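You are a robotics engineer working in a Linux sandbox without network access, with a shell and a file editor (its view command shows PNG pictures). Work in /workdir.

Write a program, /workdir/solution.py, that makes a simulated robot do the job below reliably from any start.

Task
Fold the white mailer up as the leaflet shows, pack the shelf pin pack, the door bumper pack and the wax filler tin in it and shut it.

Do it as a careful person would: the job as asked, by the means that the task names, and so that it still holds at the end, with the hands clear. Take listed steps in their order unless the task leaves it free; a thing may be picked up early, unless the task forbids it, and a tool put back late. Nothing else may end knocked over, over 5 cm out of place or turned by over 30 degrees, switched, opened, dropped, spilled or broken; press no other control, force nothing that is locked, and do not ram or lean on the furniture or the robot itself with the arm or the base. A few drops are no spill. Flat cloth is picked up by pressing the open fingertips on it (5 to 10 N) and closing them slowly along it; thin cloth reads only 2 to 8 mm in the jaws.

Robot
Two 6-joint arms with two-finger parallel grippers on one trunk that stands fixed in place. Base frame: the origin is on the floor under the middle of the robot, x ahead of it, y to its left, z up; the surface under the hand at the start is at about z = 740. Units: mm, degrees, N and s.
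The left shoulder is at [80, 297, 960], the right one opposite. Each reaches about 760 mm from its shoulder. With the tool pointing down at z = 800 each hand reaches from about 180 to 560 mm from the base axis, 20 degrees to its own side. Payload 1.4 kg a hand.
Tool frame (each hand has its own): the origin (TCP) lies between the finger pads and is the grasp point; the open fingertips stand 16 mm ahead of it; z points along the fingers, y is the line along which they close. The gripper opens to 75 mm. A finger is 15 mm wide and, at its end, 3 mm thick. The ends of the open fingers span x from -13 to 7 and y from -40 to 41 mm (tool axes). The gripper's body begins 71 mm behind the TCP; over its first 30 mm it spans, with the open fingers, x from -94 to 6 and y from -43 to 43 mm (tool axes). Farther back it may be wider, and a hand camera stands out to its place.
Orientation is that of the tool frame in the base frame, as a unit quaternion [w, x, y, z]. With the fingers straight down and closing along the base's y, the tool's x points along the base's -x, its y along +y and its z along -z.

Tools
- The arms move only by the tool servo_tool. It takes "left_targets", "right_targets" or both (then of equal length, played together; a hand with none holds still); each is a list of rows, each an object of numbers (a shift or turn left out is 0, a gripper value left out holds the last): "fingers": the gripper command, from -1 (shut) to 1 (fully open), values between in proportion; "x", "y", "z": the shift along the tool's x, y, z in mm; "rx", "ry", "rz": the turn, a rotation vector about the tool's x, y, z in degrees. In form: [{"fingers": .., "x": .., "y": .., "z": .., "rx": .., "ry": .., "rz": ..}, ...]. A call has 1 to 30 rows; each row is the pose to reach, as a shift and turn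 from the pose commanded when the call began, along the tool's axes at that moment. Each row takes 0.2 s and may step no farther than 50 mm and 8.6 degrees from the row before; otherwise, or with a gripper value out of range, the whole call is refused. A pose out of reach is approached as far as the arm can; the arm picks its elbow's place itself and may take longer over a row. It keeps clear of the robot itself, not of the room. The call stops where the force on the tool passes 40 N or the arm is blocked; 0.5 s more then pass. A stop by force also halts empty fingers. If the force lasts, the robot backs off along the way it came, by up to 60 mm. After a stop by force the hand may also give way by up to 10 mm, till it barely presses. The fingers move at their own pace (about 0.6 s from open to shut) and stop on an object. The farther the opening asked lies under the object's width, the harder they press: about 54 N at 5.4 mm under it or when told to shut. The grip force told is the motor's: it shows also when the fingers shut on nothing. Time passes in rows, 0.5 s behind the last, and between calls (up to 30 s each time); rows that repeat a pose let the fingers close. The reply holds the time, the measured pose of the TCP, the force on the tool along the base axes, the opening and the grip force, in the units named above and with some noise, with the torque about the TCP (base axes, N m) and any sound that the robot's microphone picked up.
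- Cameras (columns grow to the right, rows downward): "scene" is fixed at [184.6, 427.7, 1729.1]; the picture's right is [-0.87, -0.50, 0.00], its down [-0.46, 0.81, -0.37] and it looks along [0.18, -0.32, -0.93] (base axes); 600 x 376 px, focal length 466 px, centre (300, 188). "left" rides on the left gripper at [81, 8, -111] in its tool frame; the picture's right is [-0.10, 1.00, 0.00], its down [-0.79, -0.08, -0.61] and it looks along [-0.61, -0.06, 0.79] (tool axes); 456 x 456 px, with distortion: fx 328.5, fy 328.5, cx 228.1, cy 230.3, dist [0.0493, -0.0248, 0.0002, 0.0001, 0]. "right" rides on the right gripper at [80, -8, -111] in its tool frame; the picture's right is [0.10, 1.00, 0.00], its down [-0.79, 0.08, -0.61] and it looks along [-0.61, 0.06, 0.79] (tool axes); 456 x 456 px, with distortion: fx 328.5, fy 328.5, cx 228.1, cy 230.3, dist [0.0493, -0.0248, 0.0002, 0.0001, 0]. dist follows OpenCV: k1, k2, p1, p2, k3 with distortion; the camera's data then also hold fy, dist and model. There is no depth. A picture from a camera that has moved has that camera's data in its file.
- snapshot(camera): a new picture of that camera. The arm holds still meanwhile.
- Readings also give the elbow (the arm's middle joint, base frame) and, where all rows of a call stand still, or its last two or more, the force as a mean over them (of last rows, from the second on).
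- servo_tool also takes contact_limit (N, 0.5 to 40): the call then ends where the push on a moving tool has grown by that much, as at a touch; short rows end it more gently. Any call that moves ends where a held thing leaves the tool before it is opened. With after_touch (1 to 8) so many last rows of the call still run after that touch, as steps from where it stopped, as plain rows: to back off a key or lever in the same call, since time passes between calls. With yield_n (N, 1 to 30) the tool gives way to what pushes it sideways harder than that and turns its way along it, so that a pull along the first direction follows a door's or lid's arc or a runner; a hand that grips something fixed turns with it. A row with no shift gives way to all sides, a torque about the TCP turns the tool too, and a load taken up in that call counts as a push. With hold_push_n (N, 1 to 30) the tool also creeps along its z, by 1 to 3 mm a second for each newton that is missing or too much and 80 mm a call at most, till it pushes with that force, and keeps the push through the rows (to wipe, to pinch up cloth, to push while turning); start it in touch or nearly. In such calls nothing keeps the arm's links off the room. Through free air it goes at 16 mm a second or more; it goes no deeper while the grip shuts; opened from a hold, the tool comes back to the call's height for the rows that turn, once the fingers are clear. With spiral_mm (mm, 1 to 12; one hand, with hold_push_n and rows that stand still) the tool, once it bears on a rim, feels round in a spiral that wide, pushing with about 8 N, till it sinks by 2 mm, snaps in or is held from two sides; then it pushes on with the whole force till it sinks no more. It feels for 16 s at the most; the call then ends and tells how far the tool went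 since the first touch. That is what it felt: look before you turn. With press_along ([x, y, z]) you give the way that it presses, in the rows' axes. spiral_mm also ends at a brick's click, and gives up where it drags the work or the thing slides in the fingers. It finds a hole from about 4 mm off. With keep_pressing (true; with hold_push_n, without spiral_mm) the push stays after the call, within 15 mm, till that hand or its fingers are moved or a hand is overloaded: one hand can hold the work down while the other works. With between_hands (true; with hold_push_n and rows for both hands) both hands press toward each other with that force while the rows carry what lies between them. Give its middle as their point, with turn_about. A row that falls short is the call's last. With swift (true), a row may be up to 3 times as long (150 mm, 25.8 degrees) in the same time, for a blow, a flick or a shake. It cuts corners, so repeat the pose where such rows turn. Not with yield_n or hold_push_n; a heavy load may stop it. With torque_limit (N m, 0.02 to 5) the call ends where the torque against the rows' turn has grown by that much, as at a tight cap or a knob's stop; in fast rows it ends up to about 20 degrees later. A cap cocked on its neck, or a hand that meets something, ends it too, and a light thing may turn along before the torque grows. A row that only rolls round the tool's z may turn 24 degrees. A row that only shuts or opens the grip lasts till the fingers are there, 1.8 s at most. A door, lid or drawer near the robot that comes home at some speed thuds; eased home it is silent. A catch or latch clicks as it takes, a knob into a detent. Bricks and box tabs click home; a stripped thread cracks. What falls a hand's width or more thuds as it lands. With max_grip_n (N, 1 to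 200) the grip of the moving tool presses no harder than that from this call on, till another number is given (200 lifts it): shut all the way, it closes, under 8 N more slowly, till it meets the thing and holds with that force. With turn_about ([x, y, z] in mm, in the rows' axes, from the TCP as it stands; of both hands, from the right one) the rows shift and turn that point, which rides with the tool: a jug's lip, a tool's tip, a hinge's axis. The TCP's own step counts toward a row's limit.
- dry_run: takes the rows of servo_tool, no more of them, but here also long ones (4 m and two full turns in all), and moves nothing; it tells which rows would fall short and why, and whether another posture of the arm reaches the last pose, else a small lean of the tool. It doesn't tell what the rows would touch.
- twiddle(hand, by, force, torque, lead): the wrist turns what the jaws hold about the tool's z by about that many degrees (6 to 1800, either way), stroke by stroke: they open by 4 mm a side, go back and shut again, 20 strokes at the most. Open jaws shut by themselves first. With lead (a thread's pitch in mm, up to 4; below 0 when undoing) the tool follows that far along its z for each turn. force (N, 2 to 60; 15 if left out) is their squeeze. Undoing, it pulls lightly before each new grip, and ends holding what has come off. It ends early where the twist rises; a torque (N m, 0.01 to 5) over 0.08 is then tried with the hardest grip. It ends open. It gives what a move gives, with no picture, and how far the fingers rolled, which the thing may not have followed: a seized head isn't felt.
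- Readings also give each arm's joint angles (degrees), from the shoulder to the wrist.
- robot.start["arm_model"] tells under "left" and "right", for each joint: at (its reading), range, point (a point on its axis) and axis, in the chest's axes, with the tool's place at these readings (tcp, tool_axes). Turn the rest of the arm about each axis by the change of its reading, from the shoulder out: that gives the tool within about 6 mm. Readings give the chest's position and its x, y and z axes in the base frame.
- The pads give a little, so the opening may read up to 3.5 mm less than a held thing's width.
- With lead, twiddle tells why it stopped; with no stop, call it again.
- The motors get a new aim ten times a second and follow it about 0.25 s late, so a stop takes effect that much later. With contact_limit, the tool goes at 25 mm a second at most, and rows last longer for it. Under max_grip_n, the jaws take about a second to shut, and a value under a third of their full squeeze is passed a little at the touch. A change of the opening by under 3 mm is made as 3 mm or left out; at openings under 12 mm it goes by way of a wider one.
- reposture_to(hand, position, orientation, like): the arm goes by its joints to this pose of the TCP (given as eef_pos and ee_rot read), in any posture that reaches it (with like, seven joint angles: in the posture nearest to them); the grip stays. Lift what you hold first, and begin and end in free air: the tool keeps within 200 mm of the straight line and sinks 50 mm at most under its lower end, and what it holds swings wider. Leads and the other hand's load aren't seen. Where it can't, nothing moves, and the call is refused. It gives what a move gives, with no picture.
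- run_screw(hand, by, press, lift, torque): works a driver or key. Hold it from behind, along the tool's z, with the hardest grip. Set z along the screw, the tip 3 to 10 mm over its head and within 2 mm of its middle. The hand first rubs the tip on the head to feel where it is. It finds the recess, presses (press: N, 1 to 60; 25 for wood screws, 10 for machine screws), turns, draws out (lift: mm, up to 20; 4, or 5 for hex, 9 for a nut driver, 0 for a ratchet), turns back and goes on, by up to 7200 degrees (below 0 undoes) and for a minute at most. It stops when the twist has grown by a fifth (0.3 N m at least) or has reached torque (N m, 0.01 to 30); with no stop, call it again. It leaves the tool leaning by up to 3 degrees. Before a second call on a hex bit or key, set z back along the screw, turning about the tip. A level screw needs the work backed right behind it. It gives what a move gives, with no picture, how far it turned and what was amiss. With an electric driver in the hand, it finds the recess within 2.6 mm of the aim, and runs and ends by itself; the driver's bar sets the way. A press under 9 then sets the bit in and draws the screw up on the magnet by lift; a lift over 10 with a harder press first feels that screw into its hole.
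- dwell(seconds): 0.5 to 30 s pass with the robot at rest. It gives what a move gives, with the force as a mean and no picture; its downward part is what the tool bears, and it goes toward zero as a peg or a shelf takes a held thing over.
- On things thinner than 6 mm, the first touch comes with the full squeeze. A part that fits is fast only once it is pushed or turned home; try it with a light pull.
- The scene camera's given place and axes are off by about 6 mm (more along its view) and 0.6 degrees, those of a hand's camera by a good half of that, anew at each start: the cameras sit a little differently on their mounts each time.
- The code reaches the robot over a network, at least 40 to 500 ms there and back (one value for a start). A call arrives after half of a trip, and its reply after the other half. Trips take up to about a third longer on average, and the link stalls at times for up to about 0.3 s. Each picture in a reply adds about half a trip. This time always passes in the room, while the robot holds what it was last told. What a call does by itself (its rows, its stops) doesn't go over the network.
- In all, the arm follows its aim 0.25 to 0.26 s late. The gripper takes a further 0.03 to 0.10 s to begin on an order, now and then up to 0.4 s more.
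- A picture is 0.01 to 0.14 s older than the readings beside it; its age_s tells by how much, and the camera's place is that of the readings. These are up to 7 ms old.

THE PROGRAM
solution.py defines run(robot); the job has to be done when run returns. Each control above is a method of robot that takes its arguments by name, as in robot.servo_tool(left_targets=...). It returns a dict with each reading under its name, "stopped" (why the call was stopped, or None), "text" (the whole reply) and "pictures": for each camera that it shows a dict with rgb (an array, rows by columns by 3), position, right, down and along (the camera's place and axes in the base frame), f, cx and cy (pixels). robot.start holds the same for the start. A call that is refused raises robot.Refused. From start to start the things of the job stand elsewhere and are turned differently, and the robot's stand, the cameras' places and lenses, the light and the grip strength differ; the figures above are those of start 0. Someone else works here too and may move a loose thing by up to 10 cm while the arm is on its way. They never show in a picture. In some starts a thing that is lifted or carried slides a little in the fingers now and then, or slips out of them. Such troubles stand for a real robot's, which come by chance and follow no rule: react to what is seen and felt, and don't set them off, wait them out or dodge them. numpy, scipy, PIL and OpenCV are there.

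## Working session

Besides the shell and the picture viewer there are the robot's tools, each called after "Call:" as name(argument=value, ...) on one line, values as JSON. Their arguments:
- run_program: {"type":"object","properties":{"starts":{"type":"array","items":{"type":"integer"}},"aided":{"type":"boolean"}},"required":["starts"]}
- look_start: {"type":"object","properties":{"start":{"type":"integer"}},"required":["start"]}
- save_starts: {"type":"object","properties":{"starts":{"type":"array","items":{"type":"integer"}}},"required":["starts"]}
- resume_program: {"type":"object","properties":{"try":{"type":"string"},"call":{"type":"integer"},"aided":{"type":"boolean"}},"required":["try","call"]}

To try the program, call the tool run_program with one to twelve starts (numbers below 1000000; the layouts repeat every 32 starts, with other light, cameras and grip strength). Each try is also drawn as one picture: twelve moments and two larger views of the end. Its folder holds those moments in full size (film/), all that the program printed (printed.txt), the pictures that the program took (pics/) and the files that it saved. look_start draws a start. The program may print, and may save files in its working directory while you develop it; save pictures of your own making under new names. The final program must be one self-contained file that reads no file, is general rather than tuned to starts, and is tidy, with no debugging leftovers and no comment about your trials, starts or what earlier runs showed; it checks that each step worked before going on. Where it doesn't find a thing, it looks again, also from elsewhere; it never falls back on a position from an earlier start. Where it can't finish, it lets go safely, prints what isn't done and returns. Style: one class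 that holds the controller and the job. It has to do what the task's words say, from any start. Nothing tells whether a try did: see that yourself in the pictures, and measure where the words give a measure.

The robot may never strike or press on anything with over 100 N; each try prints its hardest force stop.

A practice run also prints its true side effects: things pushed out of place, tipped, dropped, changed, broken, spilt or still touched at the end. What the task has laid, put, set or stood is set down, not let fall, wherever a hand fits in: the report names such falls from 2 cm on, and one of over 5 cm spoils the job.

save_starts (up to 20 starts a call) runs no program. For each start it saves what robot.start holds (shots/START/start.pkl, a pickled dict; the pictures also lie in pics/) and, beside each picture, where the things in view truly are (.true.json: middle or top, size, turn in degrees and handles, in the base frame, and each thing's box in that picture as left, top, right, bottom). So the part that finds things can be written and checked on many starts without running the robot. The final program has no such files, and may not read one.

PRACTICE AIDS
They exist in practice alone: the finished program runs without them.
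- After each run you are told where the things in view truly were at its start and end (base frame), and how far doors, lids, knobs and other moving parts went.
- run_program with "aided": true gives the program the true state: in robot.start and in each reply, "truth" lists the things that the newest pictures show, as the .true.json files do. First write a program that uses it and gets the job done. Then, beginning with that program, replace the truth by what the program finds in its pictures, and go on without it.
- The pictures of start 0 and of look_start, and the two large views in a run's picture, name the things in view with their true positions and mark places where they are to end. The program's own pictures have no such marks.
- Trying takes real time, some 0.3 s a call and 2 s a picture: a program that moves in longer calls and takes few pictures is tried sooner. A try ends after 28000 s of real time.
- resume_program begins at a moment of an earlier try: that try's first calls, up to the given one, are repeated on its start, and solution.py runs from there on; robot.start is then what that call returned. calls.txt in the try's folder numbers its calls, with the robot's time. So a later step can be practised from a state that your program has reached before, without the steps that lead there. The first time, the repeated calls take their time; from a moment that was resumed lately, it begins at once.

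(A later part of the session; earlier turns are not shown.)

```bash
cd /workdir; cat src/c_vision.py
```

```text
    # ---------------------------------------------------------------- seeing

    def develop(self, camera, picture):
        """Frees a picture of its distortion and marks where the arms hide the view."""
        f, centre = picture['f'], np.array([picture['cx'], picture['cy']])
        lens = np.array([[f, 0, centre[0]], [0, picture.get('fy', f), centre[1]], [0, 0, 1]])
        ideal = np.array([[f, 0, centre[0]], [0, f, centre[1]], [0, 0, 1]])
        size = np.array(picture['rgb'].shape[1::-1])
        maps = cv2.initUndistortRectifyMap(lens, np.array(picture.get('dist', [0] * 5), float), None, ideal, size, cv2.CV_32FC1)
        rgb = cv2.remap(np.asarray(picture['rgb'], np.float32), *maps, cv2.INTER_CUBIC, borderMode=cv2.BORDER_REPLICATE)
        rgb = np.maximum(cv2.GaussianBlur(rgb, (0, 0), 0.6), 0)
        shot = SimpleNamespace(camera=camera, f=f, centre=centre, size=size, rgb=rgb, given=self.given(picture),
                               light=np.log(rgb[..., 2] * 0.5 + rgb[..., 1] * 0.5 + 15), wobble=np.zeros(6))
        if camera in SIGN:
            shot.q = self.joints(camera, shot.given @ inv(self.bracket[camera]))
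        free = np.zeros(rgb.shape[:2], np.uint8)
        free[(maps[0] > 1) & (maps[1] > 1) & (maps[0] < size[0] - 2) & (maps[1] < size[1] - 2)] = 1
        for hand in SIGN:
            parts = arm_parts(self.limbs(hand, shot.q if hand == camera else self.joints(hand)), self.opening(hand))
            for corners in parts[-3:] if hand == camera else parts:
                uv, depth = pixels(shot, self.viewpoint(shot), corners)
                if depth.max() > 40:
                    cv2.fillConvexPoly(free, cv2.convexHull(uv.astype(np.int32)), 0)
        shot.free = cv2.erode(free, np.ones((7, 7)))
        return shot

    @staticmethod
    def given(picture):
        axes = np.c_[picture['right'], picture['down'], picture['along']]
        return pose(Rotation.from_matrix(axes).as_matrix(), picture['position'])

    def shoot(self, camera):
        return self.develop(camera, self.robot.snapshot(camera=camera)['pictures'][camera])

    def viewpoint(self, shot):
        """The camera's pose for a picture, with all that is known of its errors."""
        name = shot.camera
        T = self.place(name, shot.q) @ self.bracket[name] if name in SIGN else shot.given
        return T @ awry(self.error[name]) @ awry(shot.wobble)

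    def frames(self):
        """For each panel, the move from its place in the flat blank to where it is."""
        return np.array([self.panel(name) for name in NAMES]) @ UNFOLD

    def match(self, shots, doubt, reach):
        """Sets the mailer's edges against the pictures. Tells for each point its panel, how it moves
        with each unknown, the steps of brightness near it, and how near the camera is."""
        frames, found = self.frames(), []
        for i, shot in enumerate(shots):
            camera = self.viewpoint(shot)
            owner, place, slope = visible_edges(frames, shot, camera)
            if not len(owner):
                continue
            wrench, blocks = np.c_[slope, np.radians(np.cross(place, slope))], []
            for key, sigma in doubt.items():
                twists = np.zeros((len(sigma), 6))
                if key in ('box', shot.camera, i) or key in PANELS:
                    for k, change in enumerate(np.eye(len(sigma)) * 1e-3):
                        before = self.panel(key if key in PANELS else 'floor')
                        self.nudge(shots, key, change)
                        D = camera @ inv(self.viewpoint(shot)) @ self.panel(key if key in PANELS else 'floor') @ inv(before)
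                        self.nudge(shots, key, -change)
                        twists[k] = np.r_[D[:3, 3], turn_of(D)] * 1e3
                blocks.append(wrench @ twists.T * (CARRIES[key][owner, None] if key in PANELS else 1))
            off, clear, free = steps_near(shot, pixels(shot, camera, place)[0], unit(slope @ camera[:3, :2]), reach)
            found.append([a[free] for a in (owner, np.hstack(blocks), off, clear, norm(place - camera[:3, 3]))])
        if not found:
            raise Trouble('the mailer is out of sight')
        return [np.concatenate(parts) for parts in zip(*found)]

    def nudge(self, shots, key, change):
        if key == 'box':
            self.box = flat(*(unflat(self.box) + change))
        elif key in PANELS:
            self.angle[key] += change[0]
        elif key in self.error:
            self.error[key] += change
            self.stand.update({key: self.footing(key)} if key in SIGN else {})
        else:
            shots[key].wobble += change

    def fit(self, shots, doubt, search=True):
        """Adjusts the unknowns, each known so far to within its doubt, till the mailer's edges fall on
        those in the pictures. Tells the doubt that is left and the share of edges that were found."""
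        doubt = {key: np.atleast_1d(np.array(sigma, float)) for key, sigma in doubt.items()}
        ends = np.cumsum([len(sigma) for sigma in doubt.values()])
        where = {key: slice(end - len(sigma), end) for (key, sigma), end in zip(doubt.items(), ends)}
        sigma = np.hstack(list(doubt.values()))
        moved = np.hstack([shots[key].wobble if isinstance(key, int) else self.error.get(key, 0 * doubt[key]) for key in doubt])
        spread = sigma.copy()
        for key in ['box'] + [name for name in NAMES if doubt.get(name, 0) > 2.5] if search else []:
            part, size = where[key], doubt[key]
            if key == 'box':
                grid, starts, spread[part] = np.array(list(product(np.linspace(-2.6, 2.6, 19), repeat=3))) * size, [0], size / 7
            else:
                n = int(size[0] * 0.3 + 0.5)
                grid, starts, spread[part] = np.arange(-4, 4.1)[:, None], 8 * np.arange(-n, n + 1), 0.6
            best = (-np.inf, None)
            for start in starts:
                self.nudge(shots, key, start + 0 * size)
                owner, J, off, clear, _ = self.match(shots, doubt, 60 if key == 'box' else 30)
                self.nudge(shots, key, -start + 0 * size)
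                use = np.ones(len(J), bool) if key == 'box' else CARRIES[key][owner]
                J, off, clear = J[use], off[use], clear[use]
                width = np.sqrt(1 + J ** 2 @ spread ** 2)[:, None]
                table = (clear[..., None] * np.exp(-0.5 * ((np.arange(-64, 65) - off[..., None]) / width[..., None]) ** 2)).max(1)
                index = np.clip(J[:, part] @ grid.T + 64.5, 0, 128).astype(int)
                score = np.take_along_axis(table / np.sqrt(width), index, 1).sum(0) - 0.5 * (((start + grid) / size) ** 2).sum(1)
                best = max(best, (score.max(), start + grid[score.argmax()]), key=lambda choice: choice[0])
            self.nudge(shots, key, best[1])
            moved[part] += best[1]
        for loose in (1, 0.4, 0.1):
            owner, J, off, clear, distance = self.match(shots, doubt, 30 if loose == 1 else 12)
            change, rows = np.zeros(len(sigma)), np.arange(len(J))
            width = np.sqrt(J ** 2 @ spread ** 2) * loose * search + 1 + 2 * loose
            for share in (1, 1, 0.8, 0.6, 0.5):
                miss = off - (J @ change)[:, None]
                weights = clear / (1 + (miss / np.maximum(width * share, 1)[:, None]) ** 2) ** 2
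                pick = weights.argmax(1)
                weight = weights[rows, pick] / np.maximum(width * share / 2, 1)
                information = J.T @ (J * weight[:, None]) + np.diag(sigma ** -2)
                change = np.linalg.solve(information, J.T @ (weight * off[rows, pick]) - moved / sigma ** 2)
            moved += change
            for key, part in where.items():
                self.nudge(shots, key, change[part])
        left = np.sqrt(np.diag(np.linalg.inv(information)))
        met = ((abs(miss) < 2) & (clear > 0.1)).any(1)
        return SimpleNamespace(left={key: left[part] for key, part in where.items()}, owner=owner, met=met, distance=distance)

    def bent(self, name, angle, doubt=12):
        self.angle[name], self.doubt[name] = angle, doubt

    def fix(self, name, angle):
        self.angle[name] = angle
        self.doubt.pop(name, None)

    def look(self, *hands, doubt=5):
        """Measures the mailer's place and its flaps' angles with the scene camera and those of some hands."""
        return self.study([self.shoot(camera) for camera in ('scene', *hands)], doubt)

    def study(self, shots, doubt):
        """Fits the mailer to pictures; searches round its last place if it matches poorly there.
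        Tells the share of its edges that were found."""
        box, angle, fits = self.box, dict(self.angle), []
        wobbles = {i: WOBBLE if shot.camera in SIGN else WOBBLE * (2, 2, 4, 0.3, 0.3, 0.3) for i, shot in enumerate(shots)}
        for handicap in (0, 0.15):
            if handicap:
                self.scan(shots, unflat(box)[2] + 3 * np.arange(-doubt - 10, doubt + 11), 110 + 3 * doubt)
            found = self.fit(shots, {'box': (doubt, doubt, 0.4 * doubt), **wobbles, **self.doubt})
            fits.append((found.met.sum() / max(70, len(found.met)) - handicap, found, self.box, self.angle))
            self.box, self.angle = box, dict(angle)
            if fits[-1][0] > 0.6:
                break
            for shot in shots:
                shot.wobble[:] = 0
        share, found, *place = max(fits, key=lambda fit: fit[0])
        if share < 0.35:
            raise Trouble('the mailer is not to be seen')
        self.box, self.angle = place
        for name in self.doubt:
            afar = 0.25 if self.doubt[name] > 4 and 'ear' not in name else 0
            weight = CARRIES[name][found.owner] * np.where(found.distance < 400, 1, afar)
            if weight @ found.met > max(8, 0.65 * weight.sum()) and found.left[name][0] < 1.5:
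                self.doubt[name] = 2
            else:
                self.angle[name] = angle[name]
        return share

    def measure(self, hand, *names):
        """Looks till the angles of these flaps are known, also from other places."""
        self.look(hand)
        for name in names:
            for view in ((0, 0), (70, 20, 90), (-70, 20, -90), (0, 35)):
                middle = apply(self.panel(name), (*np.mean(PANELS[name][2], 0), 0))
                if self.doubt[name] > 4 and self.face(hand, middle, 130, *view):
                    self.look(hand)
            if self.doubt[name] > 4:
                raise Trouble(f'the {name} flap is not to be seen')

    def approach(self, hand, goal, gap, height=100, flap=None, doubt=5, **options):
        """Goes to the pose that `goal` tells and looks from there, above all at one flap; goes again
        if the mailer is found elsewhere."""
        if flap:
            self.doubt[flap] = max(self.doubt[flap], 8) if flap in self.doubt else 1
        for _ in range(3):
            T = goal()
            self.travel({hand: T}, {hand: gap}, height, **options)
            self.look(hand, doubt=doubt)
            if norm(apply(goal(), TIP) - apply(T, TIP)) < 10 and norm(turn_of(inv(T) @ goal())) < 10:
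                return
        raise Trouble('the mailer does not stay in its place')

    def scan(self, shots, yaws, span=900):
        """Looks for the mailer's outline within a span of its last place, in pictures laid flat on the table."""
        x, y = np.meshgrid(np.arange(0, 900, 4.0), np.arange(-400, 700, 4.0))
        field, best = np.zeros((2, *x.shape), np.float32), (-np.inf, None)
        for shot in shots:
            uv, depth = pixels(shot, self.viewpoint(shot), np.dstack([x, y, 0 * x + TABLE + 2]))
            uv = uv.astype(np.float32)
            light = cv2.GaussianBlur(cv2.remap(shot.light, uv, None, cv2.INTER_LINEAR), (0, 0), 0.7)
            fall = -np.array(np.gradient(light))[::-1]
            free = cv2.erode(cv2.remap(shot.free, uv, None, cv2.INTER_NEAREST), np.ones((3, 3))) * (depth > 30)
            field += fall / np.hypot(np.hypot(*fall), 0.06) * free
        field = [cv2.GaussianBlur(part, (0, 0), 1) for part in field]
        camera, place = self.viewpoint(shots[0]), unflat(self.box)[:2]
        whole = SimpleNamespace(f=shots[0].f, centre=np.array([2000, 2000]), size=np.array([4000, 4000]))
        for yaw in yaws:
            self.box = flat(*place, yaw)
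            _, points, slope = visible_edges(self.frames(), whole, camera)
            sight = points - camera[:3, 3]
            cells = ((points + sight * ((TABLE + 2 - points[:, 2]) / sight[:, 2])[:, None])[:, :2] - place) / 4 + 90.5
            stencil = np.zeros((181, 181, 2), np.float32)
            np.add.at(stencil, tuple(np.clip(cells, 0, 180).astype(int).T[::-1]), unit(slope[:, :2]))
            score = sum(cv2.filter2D(field[k], -1, stencil[..., k], borderType=cv2.BORDER_CONSTANT) for k in (0, 1))
            score *= np.hypot(x - place[0], y - place[1]) < span
            best = max(best, (score.max(), (x.flat[score.argmax()], y.flat[score.argmax()], yaw)), key=lambda choice: choice[0])
        self.box = flat(*best[1])

    def face(self, hand, target, distance, roll=0, lean=0, toward=0):
        """Takes a hand to where, that far from a point, its camera has it in free view; tells whether it got there.
        It rolls and leans as told, counted from the way to the shoulder, and leans on as the reach calls for."""
        home = heading(np.array([60, 300 * SIGN[hand]]) - target[:2])
        top = max(apply(self.panel(name), (max(outline)[0], 0, 0))[2] for name, (_, _, outline) in PANELS.items()) - TABLE
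        for more in sorted(range(-24, 61, 6), key=abs):
            T = shift(*target) @ rz(home) @ ry(more) @ tool(roll, lean, toward) @ shift(distance * 0.3 - 36, 0, -distance)
            q, room = self.reach(hand, T)
            if (room > 10 and clearance({**self.q, hand: q}) > 20 and headroom(T) > 50 and T[2, 3] > TABLE + 0.6 * distance
                    and T[0, 3] > 190 and not self.touches(hand, np.linspace(self.q[hand], q, 6)[2:], 20)):
                with suppress(Trouble):
                    self.travel({hand: T}, height=min(top + 65, 110))
                    return True
                break
        return False

    def survey(self, hand):
        """Pictures of the flat blank from many postures."""
        spots = apply(self.box, cuboid((-110, 110), (-62, 62, 140), [3]))
        spots = sorted(spots, key=lambda p: norm(p[:2] - (60, 300 * SIGN[hand])))
        views = ((270, 0), (130, 80), (190, 20, 28, 90), (110, 0, 36), (190, -20, 28, -90), (130, -80), (90, -20),
                 (220, 50), (220, -50), (160, 0, 14, 90), (160, 0, 14, -90))
        shots = (self.shoot(hand) for i, view in enumerate(views) if any(self.face(hand, spots[k], *view) for k in (i % 3, 0)))
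        return list(islice(shots, 7))

    def register(self, shot):
        """Shifts a picture's viewpoint till it agrees with the blank; tells whether it shows enough of it."""
        box, camera = self.box, self.viewpoint(shot)
        self.fit([shot], {'box': (12, 12, 4), 0: (3, 3, 6, 1.5, 1.5, 1.5)})
        found = self.fit([shot], {'box': (3, 3, 1), 0: (6, 6, 9, 3, 3, 3)}, search=False)
        D = inv(camera) @ box @ inv(self.box) @ self.viewpoint(shot)
        self.box, shot.wobble = box, np.r_[D[:3, 3], turn_of(D)]
        return found.met.sum() > max(40, 0.75 * len(found.met))

    def adjust(self, shots):
        """Finds the errors of the arms and cameras from pictures of the flat blank, leaving out
        pictures that don't agree with the rest; tells whether enough of them do."""
        shots = [shot for shot in shots if self.register(shot)]
        arm = (2.5, 2.5, 2.5, 0.35, 0.35, 0.35, 0.7, 0.6, 0.6, 2.5, 2, 3, 4, 4, 4, 0.3, 0.3, 0.01)
        while min(sum(shot.camera == hand for shot in shots) for hand in SIGN) >= 4:
            self.fit(shots, {'box': (30, 30, 5), 'scene': (5, 5, 9, 0.5, 0.5, 0.5), L: arm, R: arm,
                             **dict.fromkeys(range(len(shots)), WOBBLE)}, search=False)
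            odd = [norm(shot.wobble / WOBBLE) for shot in shots]
            if max(odd) < 6:
                return True
            del shots[np.argmax(odd)]
        return False

    def calibrate(self):
        """Finds the blank and learns from pictures of it how the arms and cameras truly stand; tells the pictures."""
        first = self.develop('scene', self.robot.start['pictures']['scene'])
        self.park(L, R)
        for _ in range(3):
            shots = [self.shoot('scene')]
            self.scan([first, *shots], range(-180, 180, 4))
            self.study(shots, 5)
            before = self.box
            for hand in SIGN:
                shots += self.survey(hand)
                self.park(hand)
            first = self.shoot('scene')
            self.study([first], 5)
            shots[0].wobble[:] = 0
            if norm(unflat(self.box) - unflat(before)) < 2 and self.adjust(shots):
                return shots
        raise Trouble('the pictures of the blank do not agree')

    def lay_flat(self, shot, x, y, height=0):
        """The logarithms of a picture's colours on a grid over the table, and where nothing hides the view."""
        camera, points = self.viewpoint(shot), np.dstack([x, y, 0 * x + TABLE + height])
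        uv, depth = pixels(shot, camera, points)
        free = cv2.remap(shot.free, uv.astype(np.float32), None, cv2.INTER_NEAREST) * (depth > 30)
        free *= pierce(self.frames(), camera[:3, 3], points.reshape(-1, 3)).max(0).reshape(x.shape) < 0
        return np.log(cv2.remap(shot.rgb, uv.astype(np.float32), None, cv2.INTER_LINEAR) + 8), free

    def table_edge(self, shots):
        """How far ahead the table begins: the farthest long edge that runs across before the robot."""
        x, y = np.meshgrid(np.arange(150, 410, 2.0), np.arange(-560, 500, 4.0))
        steps, seen = 0, 30
        for level, free in (self.lay_flat(shot, x, y) for shot in shots):
            free = cv2.erode(free, np.ones((3, 9)))[:, 3:-3]
            steps += (np.clip(norm(level[:, 6:] - level[:, :-6]) / 0.2 - 0.4, 0, 1) * free).sum(0)
            seen += free.sum(0)
        share = steps / seen
        return x[0, 3:-3][share >= min(0.68, share.max())].max() - 4

    def table_side(self, shots):
        """How far to the right the table is seen to be free of the dark strips that lie there."""
        x, y = np.meshgrid(self.near + np.arange(100, 300, 4.0), np.arange(-90, -240, -3.0))
        dark, seen = 0, 0
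        for level, free in (self.lay_flat(shot, x, y) for shot in shots):
            if free.sum() > 300:
                dark += ((level.max(2) < np.percentile(level.max(2)[free > 0], 70) - 0.4) * free).sum(1)
                seen += free.sum(1)
        return y[np.logical_or(dark > 0.45 * seen, seen < 20)].max(initial=y.min())

    def tint(self, name, shot, middle, cells, size):
        """The picture laid flat at the height of a thing's top: its hues, how much of that thing's colour
        they hold, and where nothing hides the view."""
        steps = (np.arange(2 * cells + 1) - cells) * size
        level, free = self.lay_flat(shot, *np.meshgrid(middle[0] + steps, middle[1] + steps), SIZES[name][2])
        hue = level[..., ::2] - level[..., 1:2]
        hue = (hue - (np.median(hue[free > 0], 0) if free.any() else 0)) @ rz(HUES[name][0])[:2, :2]
        return hue, (np.maximum(hue[..., 0] - 1.5 * abs(hue[..., 1]), 0) * free).astype(np.float32), free.astype(np.float32)

    def spot(self, name, shot, middle, span):
        """Looks for a thing within a span of a place. Tells how well the best find matches, and its (x, y, yaw)."""
        height = SIZES[name][2]
        eye, best = self.viewpoint(shot)[:3, 3], (0, None)
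        blobs = cv2.GaussianBlur(np.minimum(self.tint(name, shot, middle, span // 4, 4.0)[1], 0.45), (0, 0), 3.5)
        blobs[:, middle[0] + 4 * (np.arange(len(blobs)) - span // 4) < self.near + 10] = 0
        peaks = np.argwhere((blobs == cv2.dilate(blobs, np.ones((11, 11)))) & (blobs > 0.06))
        for peak in sorted(peaks, key=lambda peak: -blobs[tuple(peak)])[:6]:
            near = middle + (peak[::-1] - span // 4) * 4.0
            hue, tint, free = self.tint(name, shot, near, 75, 1.0)
            core = np.s_[55:96, 55:96]
            strength, (_, leeway, least) = np.percentile(tint[core], 88), HUES[name]
            likeness = np.clip((leeway - abs(heading((hue * tint[..., None] ** 2)[core].sum((0, 1))))) / 5, 0, strength > least)
            patches = cv2.findContours(np.uint8(tint > least / 2), cv2.RETR_EXTERNAL, cv2.CHAIN_APPROX_SIMPLE)[0]
            tint, filled = np.minimum(tint / max(least, 0.7 * strength), 1), np.zeros_like(tint)
            for patch in patches:                       # print and glare belong to the thing
                cv2.fillConvexPoly(filled, cv2.convexHull(patch), 1)
            tint = np.maximum(tint, cv2.erode(filled, np.ones((5, 5))))
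            foot = (eye[:2] - near) * height / (eye[2] - TABLE)
            for yaw in ([0] if name == TIN else range(0, 180, 2)) if likeness else []:
                top = outline_of(name, yaw)
                outline = 0.875 * top if name == TIN else np.r_[top, top * (1 - height / (eye[2] - TABLE)) + foot]
                inside = np.zeros((131, 131), np.float32)
                cv2.fillConvexPoly(inside, cv2.convexHull(((outline + 65) * 16).astype(np.int32)), 1, shift=4)
                stencil = (3 * inside - 2 * cv2.dilate(inside, np.ones((7, 7)))) / inside.sum()
                score = cv2.filter2D((tint - 0.25) * free, -1, stencil, borderType=cv2.BORDER_CONSTANT)[50:101, 50:101]
                row, column = np.unravel_index(score.argmax(), score.shape)
                best = max(best, (score.max() * likeness, (near[0] + column - 25, near[1] + row - 25, yaw)),
                           key=lambda choice: choice[0])
        return best

    def sight(self, name, shots, middle=(480, -40), span=360):
        """Notes the place of a thing if the pictures show it; tells whether they do."""
        score, place = max((self.spot(name, shot, np.array(middle), span) for shot in shots), key=lambda find: find[0])
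        seen = score > (0.38 if span > 100 else 0.25)
        if seen:
            self.things[name] = place
        return seen

    def find(self, *names):
        """Looks all over the table for things, also from other places."""
        known = [self.things[name][:2] for name in names if name in self.things]
        for target in (None, *known, (400, -130), (600, -130), (450, -250), (300, -80), (450, 50), (680, -40)):
            if target is None or self.face(R, np.array([*target, TABLE]), 220):
                shots = [self.shoot('scene'), self.shoot(R)]
                names = [name for name in names if not self.sight(name, shots)]
                if not names:
                    return
        raise Trouble(f'the {names[0]} is not to be seen')
```

```bash
cd /workdir; cat src/d_steps.py
```

```text
    # ---------------------------------------------------------------- moving the mailer

    def footprint(self, box):
        """Outlines of all panels, seen from above."""
        return [apply(self.panel(name, box=box), np.c_[outline, np.zeros(len(outline))])[:, :2].astype(np.float32)
                for name, (_, _, outline) in PANELS.items()]

    def swept(self, path):
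        return [outline for box in path for outline in self.footprint(box)]

    def route(self, start, stops):
        """Poses that lead the mailer through stops (x, y, yaw), kept between the robot's bench
        and whatever stands at the back of the table."""
        path, at = [], unflat(start)
        for stop in stops:
            change = np.array(stop) - at
            change[2] = wrap(change[2] - 30) + 30
            n = int(max(abs(change[2]) / 8, norm(change[:2]) / 25)) + 1
            for x, y, yaw in at + np.outer(np.arange(1, n + 1) / n, change):
                xs = np.vstack(self.footprint(flat(0, 0, yaw)))[:, 0]
                path.append(flat(np.clip(x, 176 - xs.min(), self.far - xs.max()), y, yaw))
            at = at + change
        return path

    def plan_turn(self):
        """A way for the blank to where the left hand can fold its front wall, as clear of the things as can be."""
        def merit(route):
            outlines = self.swept(route)
            return sum(min(room_at(place, outlines), 46) for place in self.things.values())

        x, y, yaw = unflat(self.box)
        return max((self.route(self.box, [(x, aside, yaw)] * int(aside > y + 10)
                               + [(max(410, self.near + 70), aside, np.interp(aside, [150, 300], [-5, 20]))])
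                    for aside in np.arange(150, self.left - 85, 15)), key=merit)

    def pointing(self, hand, p):
        """Tool pose that points down at p and leans toward the shoulder as far as the reach calls for."""
        back = np.array([60, 300 * SIGN[hand]]) - p[:2]
        return shift(*p) @ tool(heading(back) - 70 * SIGN[hand], np.interp(norm(back), [330, 680], [0, 52]), heading(back))

    def drag(self, path):
        """Slides the flat blank along as much of a path as two pressed fingertips can do at one go."""
        path, options = [self.box] + path, {}
        spots = [(x, y) for x in (-200, -125, -60, 0, 60, 125, 200) for y in (-95, -30, 30, 95, 185, 270)
                 if abs(x) <= (200 if abs(y) < 50 else 125 if y < 100 else 60 if y < 200 else 0)]
        for hand in SIGN:
            options[hand] = []
            for spot in spots:
                poses, balls = [], []
                for p in (apply(box, (*spot, 2)) for box in path):
                    q, room = self.reach(hand, self.pointing(hand, p))
                    if room < 15 or clearance({hand: q}) < 20 or p[0] < self.near + 18 or p[1] > self.left - 15:
                        break
                    poses.append(self.place(hand, q))
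                    balls.append(spheres(hand, links(hand, q)))
                options[hand].append((np.array(spot), poses, balls))
        best = (0, 0, None)
        for a, left, left_balls in options[L]:
            for b, right, right_balls in options[R]:
                gaps = [min((norm(p[:, None] - q) - r[:, None] - s).min(), p[0, 1] - q[0, 1] - 60)
                        for (p, r), (q, s) in zip(left_balls, right_balls)]
                n = np.argmax(np.array(gaps + [0]) < 25)
                best = max(best, (n, -abs(norm(a - b) - 240) - norm(a + b - (0, 90)) / 4, {L: left[:n], R: right[:n]}),
                           key=lambda choice: choice[:2])
        n, _, poses = best
        if n < 2:
            raise Trouble('the hands find no hold to slide the blank')
        self.travel({h: shift(z=14) @ poses[h][0] for h in SIGN}, {L: 0, R: 0}, max_grip_n=20)
        self.look(L, R)
        if norm(unflat(inv(path[0]) @ self.box)) > 8:
            return
        self.move_both({h: poses[h][:1] for h in SIGN}, step=5)
        self.play({h: [self.q[h]] * 4 for h in SIGN}, forces={h: (0, 0, -7) for h in SIGN})
        with suppress(Trouble):
            for i in range(1, n, 3):
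                goals = {h: poses[h][i:i + 3] for h in SIGN}
                ways = {h: unit(apply(goals[h][-1], TIP) - apply(poses[h][i - 1], TIP)) for h in SIGN}
                self.move_both(goals, forces={h: 4.5 * ways[h] - (0, 0, 7) for h in SIGN}, step=10, wait=1)
                self.box = path[min(i + 2, n - 1)]
                self.note(f'dragged {i}/{n}/{len(path)} {unflat(self.box)}', L)
                self.note('dragged', R)
        self.play({h: [self.joints(h)] * 2 for h in SIGN}, forces={h: (0, 0, 0) for h in SIGN})
        self.move_both({h: [self.raised(self.aim(h), 100)] for h in SIGN})
        self.look(L, R, doubt=14)

    def carry(self, hands, stops):
        """Slides the mailer through poses (x, y, yaw) by what the hands hold of it."""
        held, path, at = {h: inv(self.box) @ self.aim(h) for h in hands}, [self.box], unflat(self.box)
        for stop in stops:
            n = int(abs(stop[2] - at[2]) / 10) + 1
            path += [flat(*(at + (np.array(stop) - at) * (i + 1) / n)) for i in range(n)]
            at = np.array(stop, float)
        self.move_both({h: [shift(z=3) @ B @ held[h] for B in path] + [path[-1] @ held[h]] for h in hands},
                       forces={h: (0, 0, 0) for h in hands}, step=16, swing=4)
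        self.box = path[-1]

    def hold_down(self, hand, x, y, lean):
        """Pins the mailer to the table with shut fingertips at (x, y) of the box frame."""
        def at(height):
            return self.box @ shift(x, y, height) @ tool(-90, lean)

        self.approach(hand, lambda: at(14), 0, max_grip_n=20)
        self.move(hand, at(2), step=6)
        self.press(hand, 14)

    def take(self, hand, newtons, thickness=2.4):
        """Shuts the fingers on the faces of a flap or wall."""
        if abs(self.grip(hand, newtons) - thickness) > 1.3 + thickness / 6:
            raise Trouble(f'the {hand} hand has not got hold of the card')
        self.note('gripped', hand)

    def let_go(self, hand, gap=26, rise=45):
        if norm(self.force[hand]):
            self.relax(hand)
        self.fingers(hand, gap)
        self.move(hand, self.aim(hand) @ shift(z=-rise))

    # ---------------------------------------------------------------- folding

    def pinch_up(self, hand, name, width, tilt, along=0, lean=0):
        """Creases a flap that lies on the table or stands at a slope: one fingertip presses on
        the crease, the other takes the flap's edge, and the hand tilts about the first."""
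        start = self.angle[name]
        behind, spare = (2.5, 7) if start < 10 else (5.5, 14)
        span = width * cos(start) + behind - 0.5
        wide = min(74, span + spare)
        level, share = (-np.degrees(3 / wide), 0.25) if start < 10 else (2, 0)

        def at(t, gap, height=0.0, inward=0):
            return self.across(self.hinge(name), -behind - inward, 0.5 + height, t, along, lean, gap / 2)

        inward = 14 * (start < 10)          # the outer finger comes down over the flap and sweeps its place clear
        self.approach(hand, lambda: at(level, wide, 16 + width * sin(start), inward), wide, flap=name, max_grip_n=16)
        self.move(hand, [at(level, wide, 11, inward), at(level, wide, 8)], step=12)
        self.settle(hand)
        self.move(hand, at(level, wide), step=4)
        self.contact[hand] = apply(inv(at(level, wide)) @ at(level, 2 * share * wide), TIP)
        self.press(hand, 16, 5)
        for newtons in (16, 21, 26) if start < 10 else ():       # till the fingertip has slid over the crease
            self.move(hand, at(level, span - 2), gap=width - 4.5, wait=4, max_grip_n=newtons)
            self.note('squeezed', hand)
            if self.opening(hand) < width + 0.8:
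                break
        self.move(hand, at(level, span - 2), gap=0, wait=4, max_grip_n=11)
        self.note('pinched', hand)
        span = max(self.opening(hand) + 2, span - 8)
        self.contact[hand] = apply(inv(at(level, span)) @ at(level, 0), TIP)
        self.move(hand, [at(t, span) for t in np.linspace(level, tilt, 9)[1:]], swing=4)
        self.note('tilted', hand)
        self.dwell(3)
        free = min(74, width + 12)
        self.move(hand, [at(tilt, free)] * 2, gap=[0, 75], force=(0, 0, -4), wait=1)     # the arm is slower than the jaws
        self.move(hand, [at(tilt, free, 8), at(tilt / 2, free, 14), at(0, free, 18)], force=(0, 0, 0))
        self.move(hand, at(0, free, 60))
        self.bent(name, 0.6 * (start + tilt) - 7)
        self.measure(hand, name)

    def crease(self, hand, name, width, along, lean, least):
        """Pinches a flap up till it stays at some angle."""
        for _ in range(9):
            if self.angle[name] >= least:
                return
            self.pinch_up(hand, name, width, 66 if self.angle[name] >= 10 else 46 if least > 20 else 52, along, lean)
        raise Trouble(f'the {name} flap takes no crease')

    def take_flap(self, hand, name, depth, along, leans):
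        """Takes a raised flap by its faces. Tells the hand's pose in the flap's frame, after the
        mailer's place and the flap's angle have been taken from it."""
        def at(more, lean, out=0.0):
            a = self.angle[name] + more
            return self.across(self.hinge(name), (depth + out) * cos(a), (depth + out) * sin(a), a - 90, along, lean)

        way = self.choose(hand, list(product((2, 8, 14, 20), leans)), lambda *way: [at(*way, 36), at(*way)])
        self.travel({hand: at(*way, 36)}, {hand: 40}, 70)
        self.move(hand, at(*way), step=8)
        self.take(hand, 35)
        T = inv(self.hinge(name)) @ self.actual(hand)
        x, _, z = apply(T, TIP)
        self.angle[name] = heading([-T[0, 2], -T[2, 2]])
        self.box = shift(*(x - z * cos(self.angle[name]) / sin(self.angle[name])) * self.hinge(name)[:3, 0]) @ self.box
        return inv(self.panel(name)) @ self.actual(hand)

    def stand_up(self, hand, name, width, along, leans, least, most):
        """Folds a flap so far over that it springs back to upright."""
        self.crease(hand, name, width, along, leans[0], 34)
        peak = 154
        for _ in range(5):
            if least <= self.angle[name] <= most:
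                return
            top = peak if self.angle[name] < least else most - 15
            held = self.take_flap(hand, name, width - 30, along, leans)
            H = self.hinge(name)
            self.move(hand, [H @ ry(-a) @ held for a in np.linspace(self.angle[name], top, 20)], force=(0, 0, -4), wait=1)
            self.note('over', hand)
            self.dwell(8)
            self.move(hand, [H @ ry(-a) @ held for a in np.linspace(top, 92, 12)[1:]], force=(0, 0, 0))
            self.let_go(hand)
            self.bent(name, 88, 8)
            if name == 'front':
                for side in SIGN:
                    self.bent(side + ' front ear', -20, 8)
            self.measure(hand, name)
            if top == peak:
                peak = np.clip(peak + (87 - self.angle[name]) / 0.6, 140, 166)
        raise Trouble(f'the {name} flap does not stay upright')

    def twist(self, hand, name, at):
        """Takes a flap by its faces, leads it far over through the poses `at` its angles, and back to square."""
        start = self.angle[name]
        self.move(hand, at(start), step=10)
        self.take(hand, 32)
        self.bent(name, 40)
        self.move(hand, [at(a) for a in np.linspace(start, 153.5, 24)[1:]], swing=7.5, wait=1)
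        self.note('over', hand)
        if self.opening(hand) < 1:
            raise Trouble(f'the {name} has slipped from the fingers')
        self.dwell(8)
        self.move(hand, [at(a) for a in np.linspace(153.5, 92, 10)[1:]], swing=7.5)
        self.let_go(hand, 23)
        self.bent(name, 88.5, 7)

    def twist_in(self, hand, name):
        """Takes an ear of the upright front wall from above and rolls it about its crease."""
        def at(a, rise=0.0):
            H = self.hinge(name)
            up = np.sign(H[2, 1])
            return H @ ry(-a) @ shift(34, up * (38 + rise)) @ rx(-90 * up) @ tool(180)

        self.approach(hand, lambda: at(self.angle[name], 45), 36, 93, name)
        self.twist(hand, name, at)
        self.measure(hand, name)

    def fin(self, hand, a, slant, back=0.0):
        """Tool pose that holds the back ear on the hand's side while the back wall stands at `a`."""
        aside = SIGN[hand] * (90 + 26 * cos(self.angle[hand + ' back ear']))
        return self.hinge('back') @ ry(-a) @ shift(30, aside, 26) @ ry(90 - slant) @ tool(180) @ shift(z=-back)

    def raise_back(self, hand):
        """Turns the back wall upright by the ear on the hand's side and keeps it there, pressed
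        to the table. It takes two grips, as the wrist cannot follow a whole right angle."""
        def at(*where):
            return self.fin(hand, *where)

        for _ in range(4):
            start = self.angle['back']
            slant, = self.choose(hand, [(k,) for k in range(44, 92, 2)],
                                 lambda k: [at(start, k), self.raised(at(start, k, 36), 75)], room=4)
            top = min(92, 144 - slant)
            self.approach(hand, lambda: at(start, slant, 36), 30, height=75)
            self.move(hand, at(start, slant), step=8)
            self.take(hand, 50)
            self.contact[hand] = apply(inv(self.aim(hand)) @ self.hinge('back'), [0, 90 * SIGN[hand], 0])
            self.move(hand, [at(a, slant) for a in np.linspace(start, top, 16)[1:]], force=(0, 0, -1), wait=1)
            self.note(f'raised {slant}', hand)
            if top == 92:
                self.doubt.update(lid=3, tuck=3)
                return self.bent('back', 90, 4)
            self.dwell(5)
            self.bent('back', 0.6 * top - 6, 8)
            self.move(hand, [at(a, slant) for a in np.linspace(top, self.angle['back'], 7)[1:]], force=(0, 0, 0))
            self.let_go(hand, rise=36)
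            self.measure(hand, 'back')
        raise Trouble('the back wall does not come up')

    def lift_side(self, hand):
        """Takes the creased inner wall by its faces and swings the whole side upright."""
        def at(a, most, lean, reach=36.0):
            slope = min(a + max(self.angle[hand + ' inner'] + 3, 34), most)
            x, z = 71.8 * cos(a) + reach * cos(slope), 71.8 * sin(a) + reach * sin(slope)
            return self.across(self.hinge(hand + ' outer'), x, z, slope - 90, 0, lean)

        if self.angle[hand + ' outer'] > 25:
            return self.approach(hand, lambda: self.across(self.hinge(hand + ' outer'), 50, 135, -20, 0, 24), 50, 135)
        way = self.choose(hand, list(product((104, 96, 89, 82), (24, 18, 30))),
                          lambda *way: [at(0, *way, 90), at(0, *way), at(85, *way)], over=18)
        self.approach(hand, lambda: at(0, *way, 90), 28, flap=hand + ' inner')
        self.move(hand, at(0, *way), step=10)
        self.take(hand, 30)
        self.bent(hand + ' outer', 20, 2)
        self.move(hand, [at(a, *way) for a in range(5, 86, 5)], step=12)
        self.note(f'lifted {way}', hand)
        self.dwell(4)
        self.move(hand, [at(a, *way) for a in range(75, 44, -10)], step=14)
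        self.fingers(hand, 50)
        self.move(hand, at(45, *way, 85))
        self.bent(hand + ' outer', {L: 42, R: 36}[hand], 6)
        self.bent(hand + ' top', 2)
        self.doubt[hand + ' top'], self.doubt[hand + ' inner'] = 2, 6

    def roll_side(self, hand):
        """One finger pushes the inner wall over the top while the other drops outside the outer
        wall; the palm then presses the tabs home as the jaws close on both walls."""
        self.look(hand)
        H, rest = self.hinge(hand + ' outer'), self.angle[hand + ' outer']
        bend = self.angle[hand + ' inner'] + self.angle[hand + ' top'] + 1

        def at(outer, bent, lean=47, along=24):
            bent = max(bent, bend)
            tilt, gap = (np.interp(bent, (28, 36, 45, 70, 95, 120, 140, 155), values)
                         for values in ((48, 46, 42, 30, 16, 6, 0, 0), (58, 64, 68, 70, 66, 56, 42, 30)))
            x, _, z = apply(ry(-outer) @ shift(65) @ ry(-bent / 4) @ shift(6.8) @ ry(-bent * 3 / 4), (50, 0, -2))
            return self.across(H, x, z, -min(48, tilt + max(0, 90 - outer)), along, lean, gap / 2), gap

        poses, gaps = zip(at(rest, bend, 28, 14), at(60, bend + 3, 34, 20), at(80, bend + 8, 40, 23), at(92, 45, 45),
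                          at(93, 70), at(93, 95), at(92, 120), at(91, 140), at(90, 155))
        beside = H @ shift(22, 0, -4) @ inv(H) @ at(rest, bend, 25, 10)[0]
        self.move(hand, [shift(z=35) @ beside, beside], gap=gaps[0])
        self.move(hand, list(poses), gap=list(gaps), step=9, swing=4)
        self.note('rolled', hand)
        for part, angle in (('outer', 50), ('top', 30), ('inner', 75)):        # where they spring to if let go
            self.bent(f'{hand} {part}', angle)
        self.move(hand, self.across(H, -3.25, 16, 0, 24, 47), gap=[10], step=3, wait=2, force=(0, 0, -3), max_grip_n=50)
        for tries, lean in enumerate((0, 0, 2, 2, -6, 2)):
            if lean and hand == L:
                crease = self.hinge('back')
                self.move(R, crease @ ry(lean) @ inv(crease) @ self.aim(R), wait=2)
            if self.latch(hand, tries % 2):
                break
        else:
            raise Trouble(f'the {hand} side does not click into its slots')
        for part, angle in (('outer', 90), ('top', 80), ('inner', 100), ('front ear', 90), ('back ear', 90)):
            self.fix(f'{hand} {part}', angle)
        self.fix('front', 89.5)
        self.fix('back', {L: 88, R: 90}[hand])

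    def latch(self, hand, squeezed):
        """Presses a rolled side down with the palm while the jaws guide its walls, just wide
        enough or lightly squeezing; tells whether it clicks."""
        def bear(newtons):
            sunk = apply(self.actual(hand), PALM)[2] - apply(T, PALM)[2]
            self.move(hand, shift(z=sunk) @ T, force=self.box[:3, :3] @ (0, newtons / 5, -newtons), wait=5)
            self.note(newtons, hand)

        self.heard = ''
        self.take(hand, 50, 8.6)
        self.relax(hand)
        self.relax(hand)
        self.fingers(hand, 15, 3)
        self.contact[hand] = PALM
        T = shift(*self.box[:3, 1] * (-36 - apply(inv(self.box) @ self.aim(hand), PALM)[1])) @ self.aim(hand)
        bear(6)
        for tries in range(5):
            if tries:
                self.fingers(hand, 15, 4)
            self.fingers(hand, 0 if squeezed else 9.8, 8 if squeezed else 6, max_grip_n=4 if squeezed else 14)
            self.note('jaws', hand)
            if self.opening(hand) < 11.3 and self.reply[hand + '_grip_force'] < 10:
                break
        for newtons in (13, 18, 22, 25, 28, 31, 34, 37):
            if 'click' not in self.heard and norm(self.reply[hand + '_force']) < 31:
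                bear(newtons)
        self.press(hand, 8, 4)
        return 'click' in self.heard

    def take_wall(self, hand):
        """Takes the finished side wall on the hand's side from above."""
        def at(rise=0.0):
            return self.across(self.hinge(hand + ' outer'), -3.4, 44 + rise, 0, -14, 26)

        self.approach(hand, lambda: at(40), 36)
        self.move(hand, at(), step=10)
        self.take(hand, 40, 8.6)

    # ---------------------------------------------------------------- the steps

    def step_calibrate(self):
        shots = self.calibrate()
        self.near = self.table_edge(shots)
        corners = np.vstack(self.footprint(self.box))
        self.far, self.left = max(corners[:, 0].max(), 685), max(corners[:, 1].max(), 340)
        self.bench = (385, np.clip(self.left - 200, 170, 205), -90)
        self.find(*SIZES)
        self.right = min(self.table_side(shots) + 52, -80)
        self.things = {name: self.things[name] for name in SIZES}

    def to_bench(self):
        return [(400, self.bench[1] + 30, -50), self.bench]

    def step_clear(self):
        """Puts aside the things that lie where the blank is to go."""
        enough = dict.fromkeys(self.things, 44)
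        for _ in range(10):
            route = self.plan_turn()
            now, turning = self.footprint(self.box), self.swept(route)
            behind = np.float32([(520, -30), (900, -30), (900, 300), (520, 300)])       # the raised lid will bar this
            later = self.swept(self.route(route[-1], self.to_bench())) + [behind]
            name = next((name for name, place in self.things.items() if room_at(place, later) < enough[name]
                         or room_at(place, turning) < min(enough[name], room_at(place, now) - 4)), None)
            if name is None:
                return
            outlines = now + turning + later
            enough[name] = min(44, room_at(self.fetch(name, outlines), outlines) - 10)
        raise Trouble('there is no room to fold the blank')

    def step_turn(self):
        """Turns the blank till its front wall lies to the right, where the left hand can fold it."""
        for _ in range(8):
            route = self.plan_turn()
            if (abs(unflat(inv(self.box) @ route[-1])) < (20, 30, 10)).all():
                return self.park(R)
            self.drag(route)
        raise Trouble('the blank does not turn')

    def step_front(self):
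        self.stand_up(L, 'front', 64.3, -35, (0, 6, 12, 18), 84.5, 90)

    def step_carry(self):
        """Slides the blank by its front wall to where both hands reach it."""
        for _ in range(4):
            off = unflat(inv(flat(*self.bench)) @ self.box)
            if (abs(off) < (10, 12, 4)).all():
                return
            self.take_flap(L, 'front', 34, -35, (0, 6, 12, 18))
            self.carry([L], self.to_bench()[int(off[2] < 45):])
            self.let_go(L)
            self.doubt['front'] = 6
            self.look(L, doubt=8)
        raise Trouble('the blank does not get to its place')

    def step_front_ears(self):
        self.hold_down(R, 200, 25, 38)
        for name in (R + ' front ear', L + ' front ear'):
            for _ in range(3):
                if self.angle[name] < 75:
                    self.twist_in(L, name)
            if self.angle[name] < 75:
                raise Trouble(f'the {name} does not stay in')

    def step_crease_sides(self):
        self.park(R)
        for side in (R, L):
            self.crease(L, side + ' inner', 65, 33, 10, 15)

    def step_back_ears(self):
        for side in (R, L):
            self.stand_up(L, side + ' back ear', 55.9, 34, (16, 22), 78, 97)

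    def step_left_side(self):
        """Raises the back wall, hands it over to the right hand and rolls the left side round both ears."""
        def lock():
            self.lift_side(L)
            self.roll_side(L)

        def anew():                                     # without letting the back wall fall
            self.free(L)
            self.press(R, 10)
            self.doubt.update({f'{L} {part}': 20 for part in ('outer', 'top', 'inner')})
            self.look(L, doubt=8)

        if self.angle[L + ' outer'] == 90:
            return
        self.hold_down(R, 128, -25, 42)
        self.raise_back(L)
        self.press(L, 5)
        self.approach(R, lambda: self.fin(R, 90, 44, 50), 34, doubt=12)
        self.move(R, self.fin(R, 90, 44), step=8)
        self.take(R, 50)
        self.contact[R] = apply(inv(self.aim(R)) @ self.hinge('back'), [0, -90, 0])
        self.carry([L, R], [(412, self.bench[1], -90)])
        self.let_go(L)
        H = self.hinge('back')
        self.move(R, H @ ry(4) @ inv(H) @ self.aim(R), force=(0, 0, -10), wait=3)
        self.note('held', R)
        self.attempt(lock, anew)
        self.grip(L, 30)
        self.let_go(R)

    def step_right_side(self):
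        """Holds the mailer by its finished side and rolls the other."""
        if self.angle[R + ' outer'] == 90:
            return
        if self.gap[L]:
            self.take_wall(L)
        self.lift_side(R)
        self.carry([L], [(max(385, self.near + 50), 120, -90)])
        self.press(L, 10)
        self.roll_side(R)
        self.let_go(R, 24)
        self.let_go(L, 24)
        self.park(L)
```

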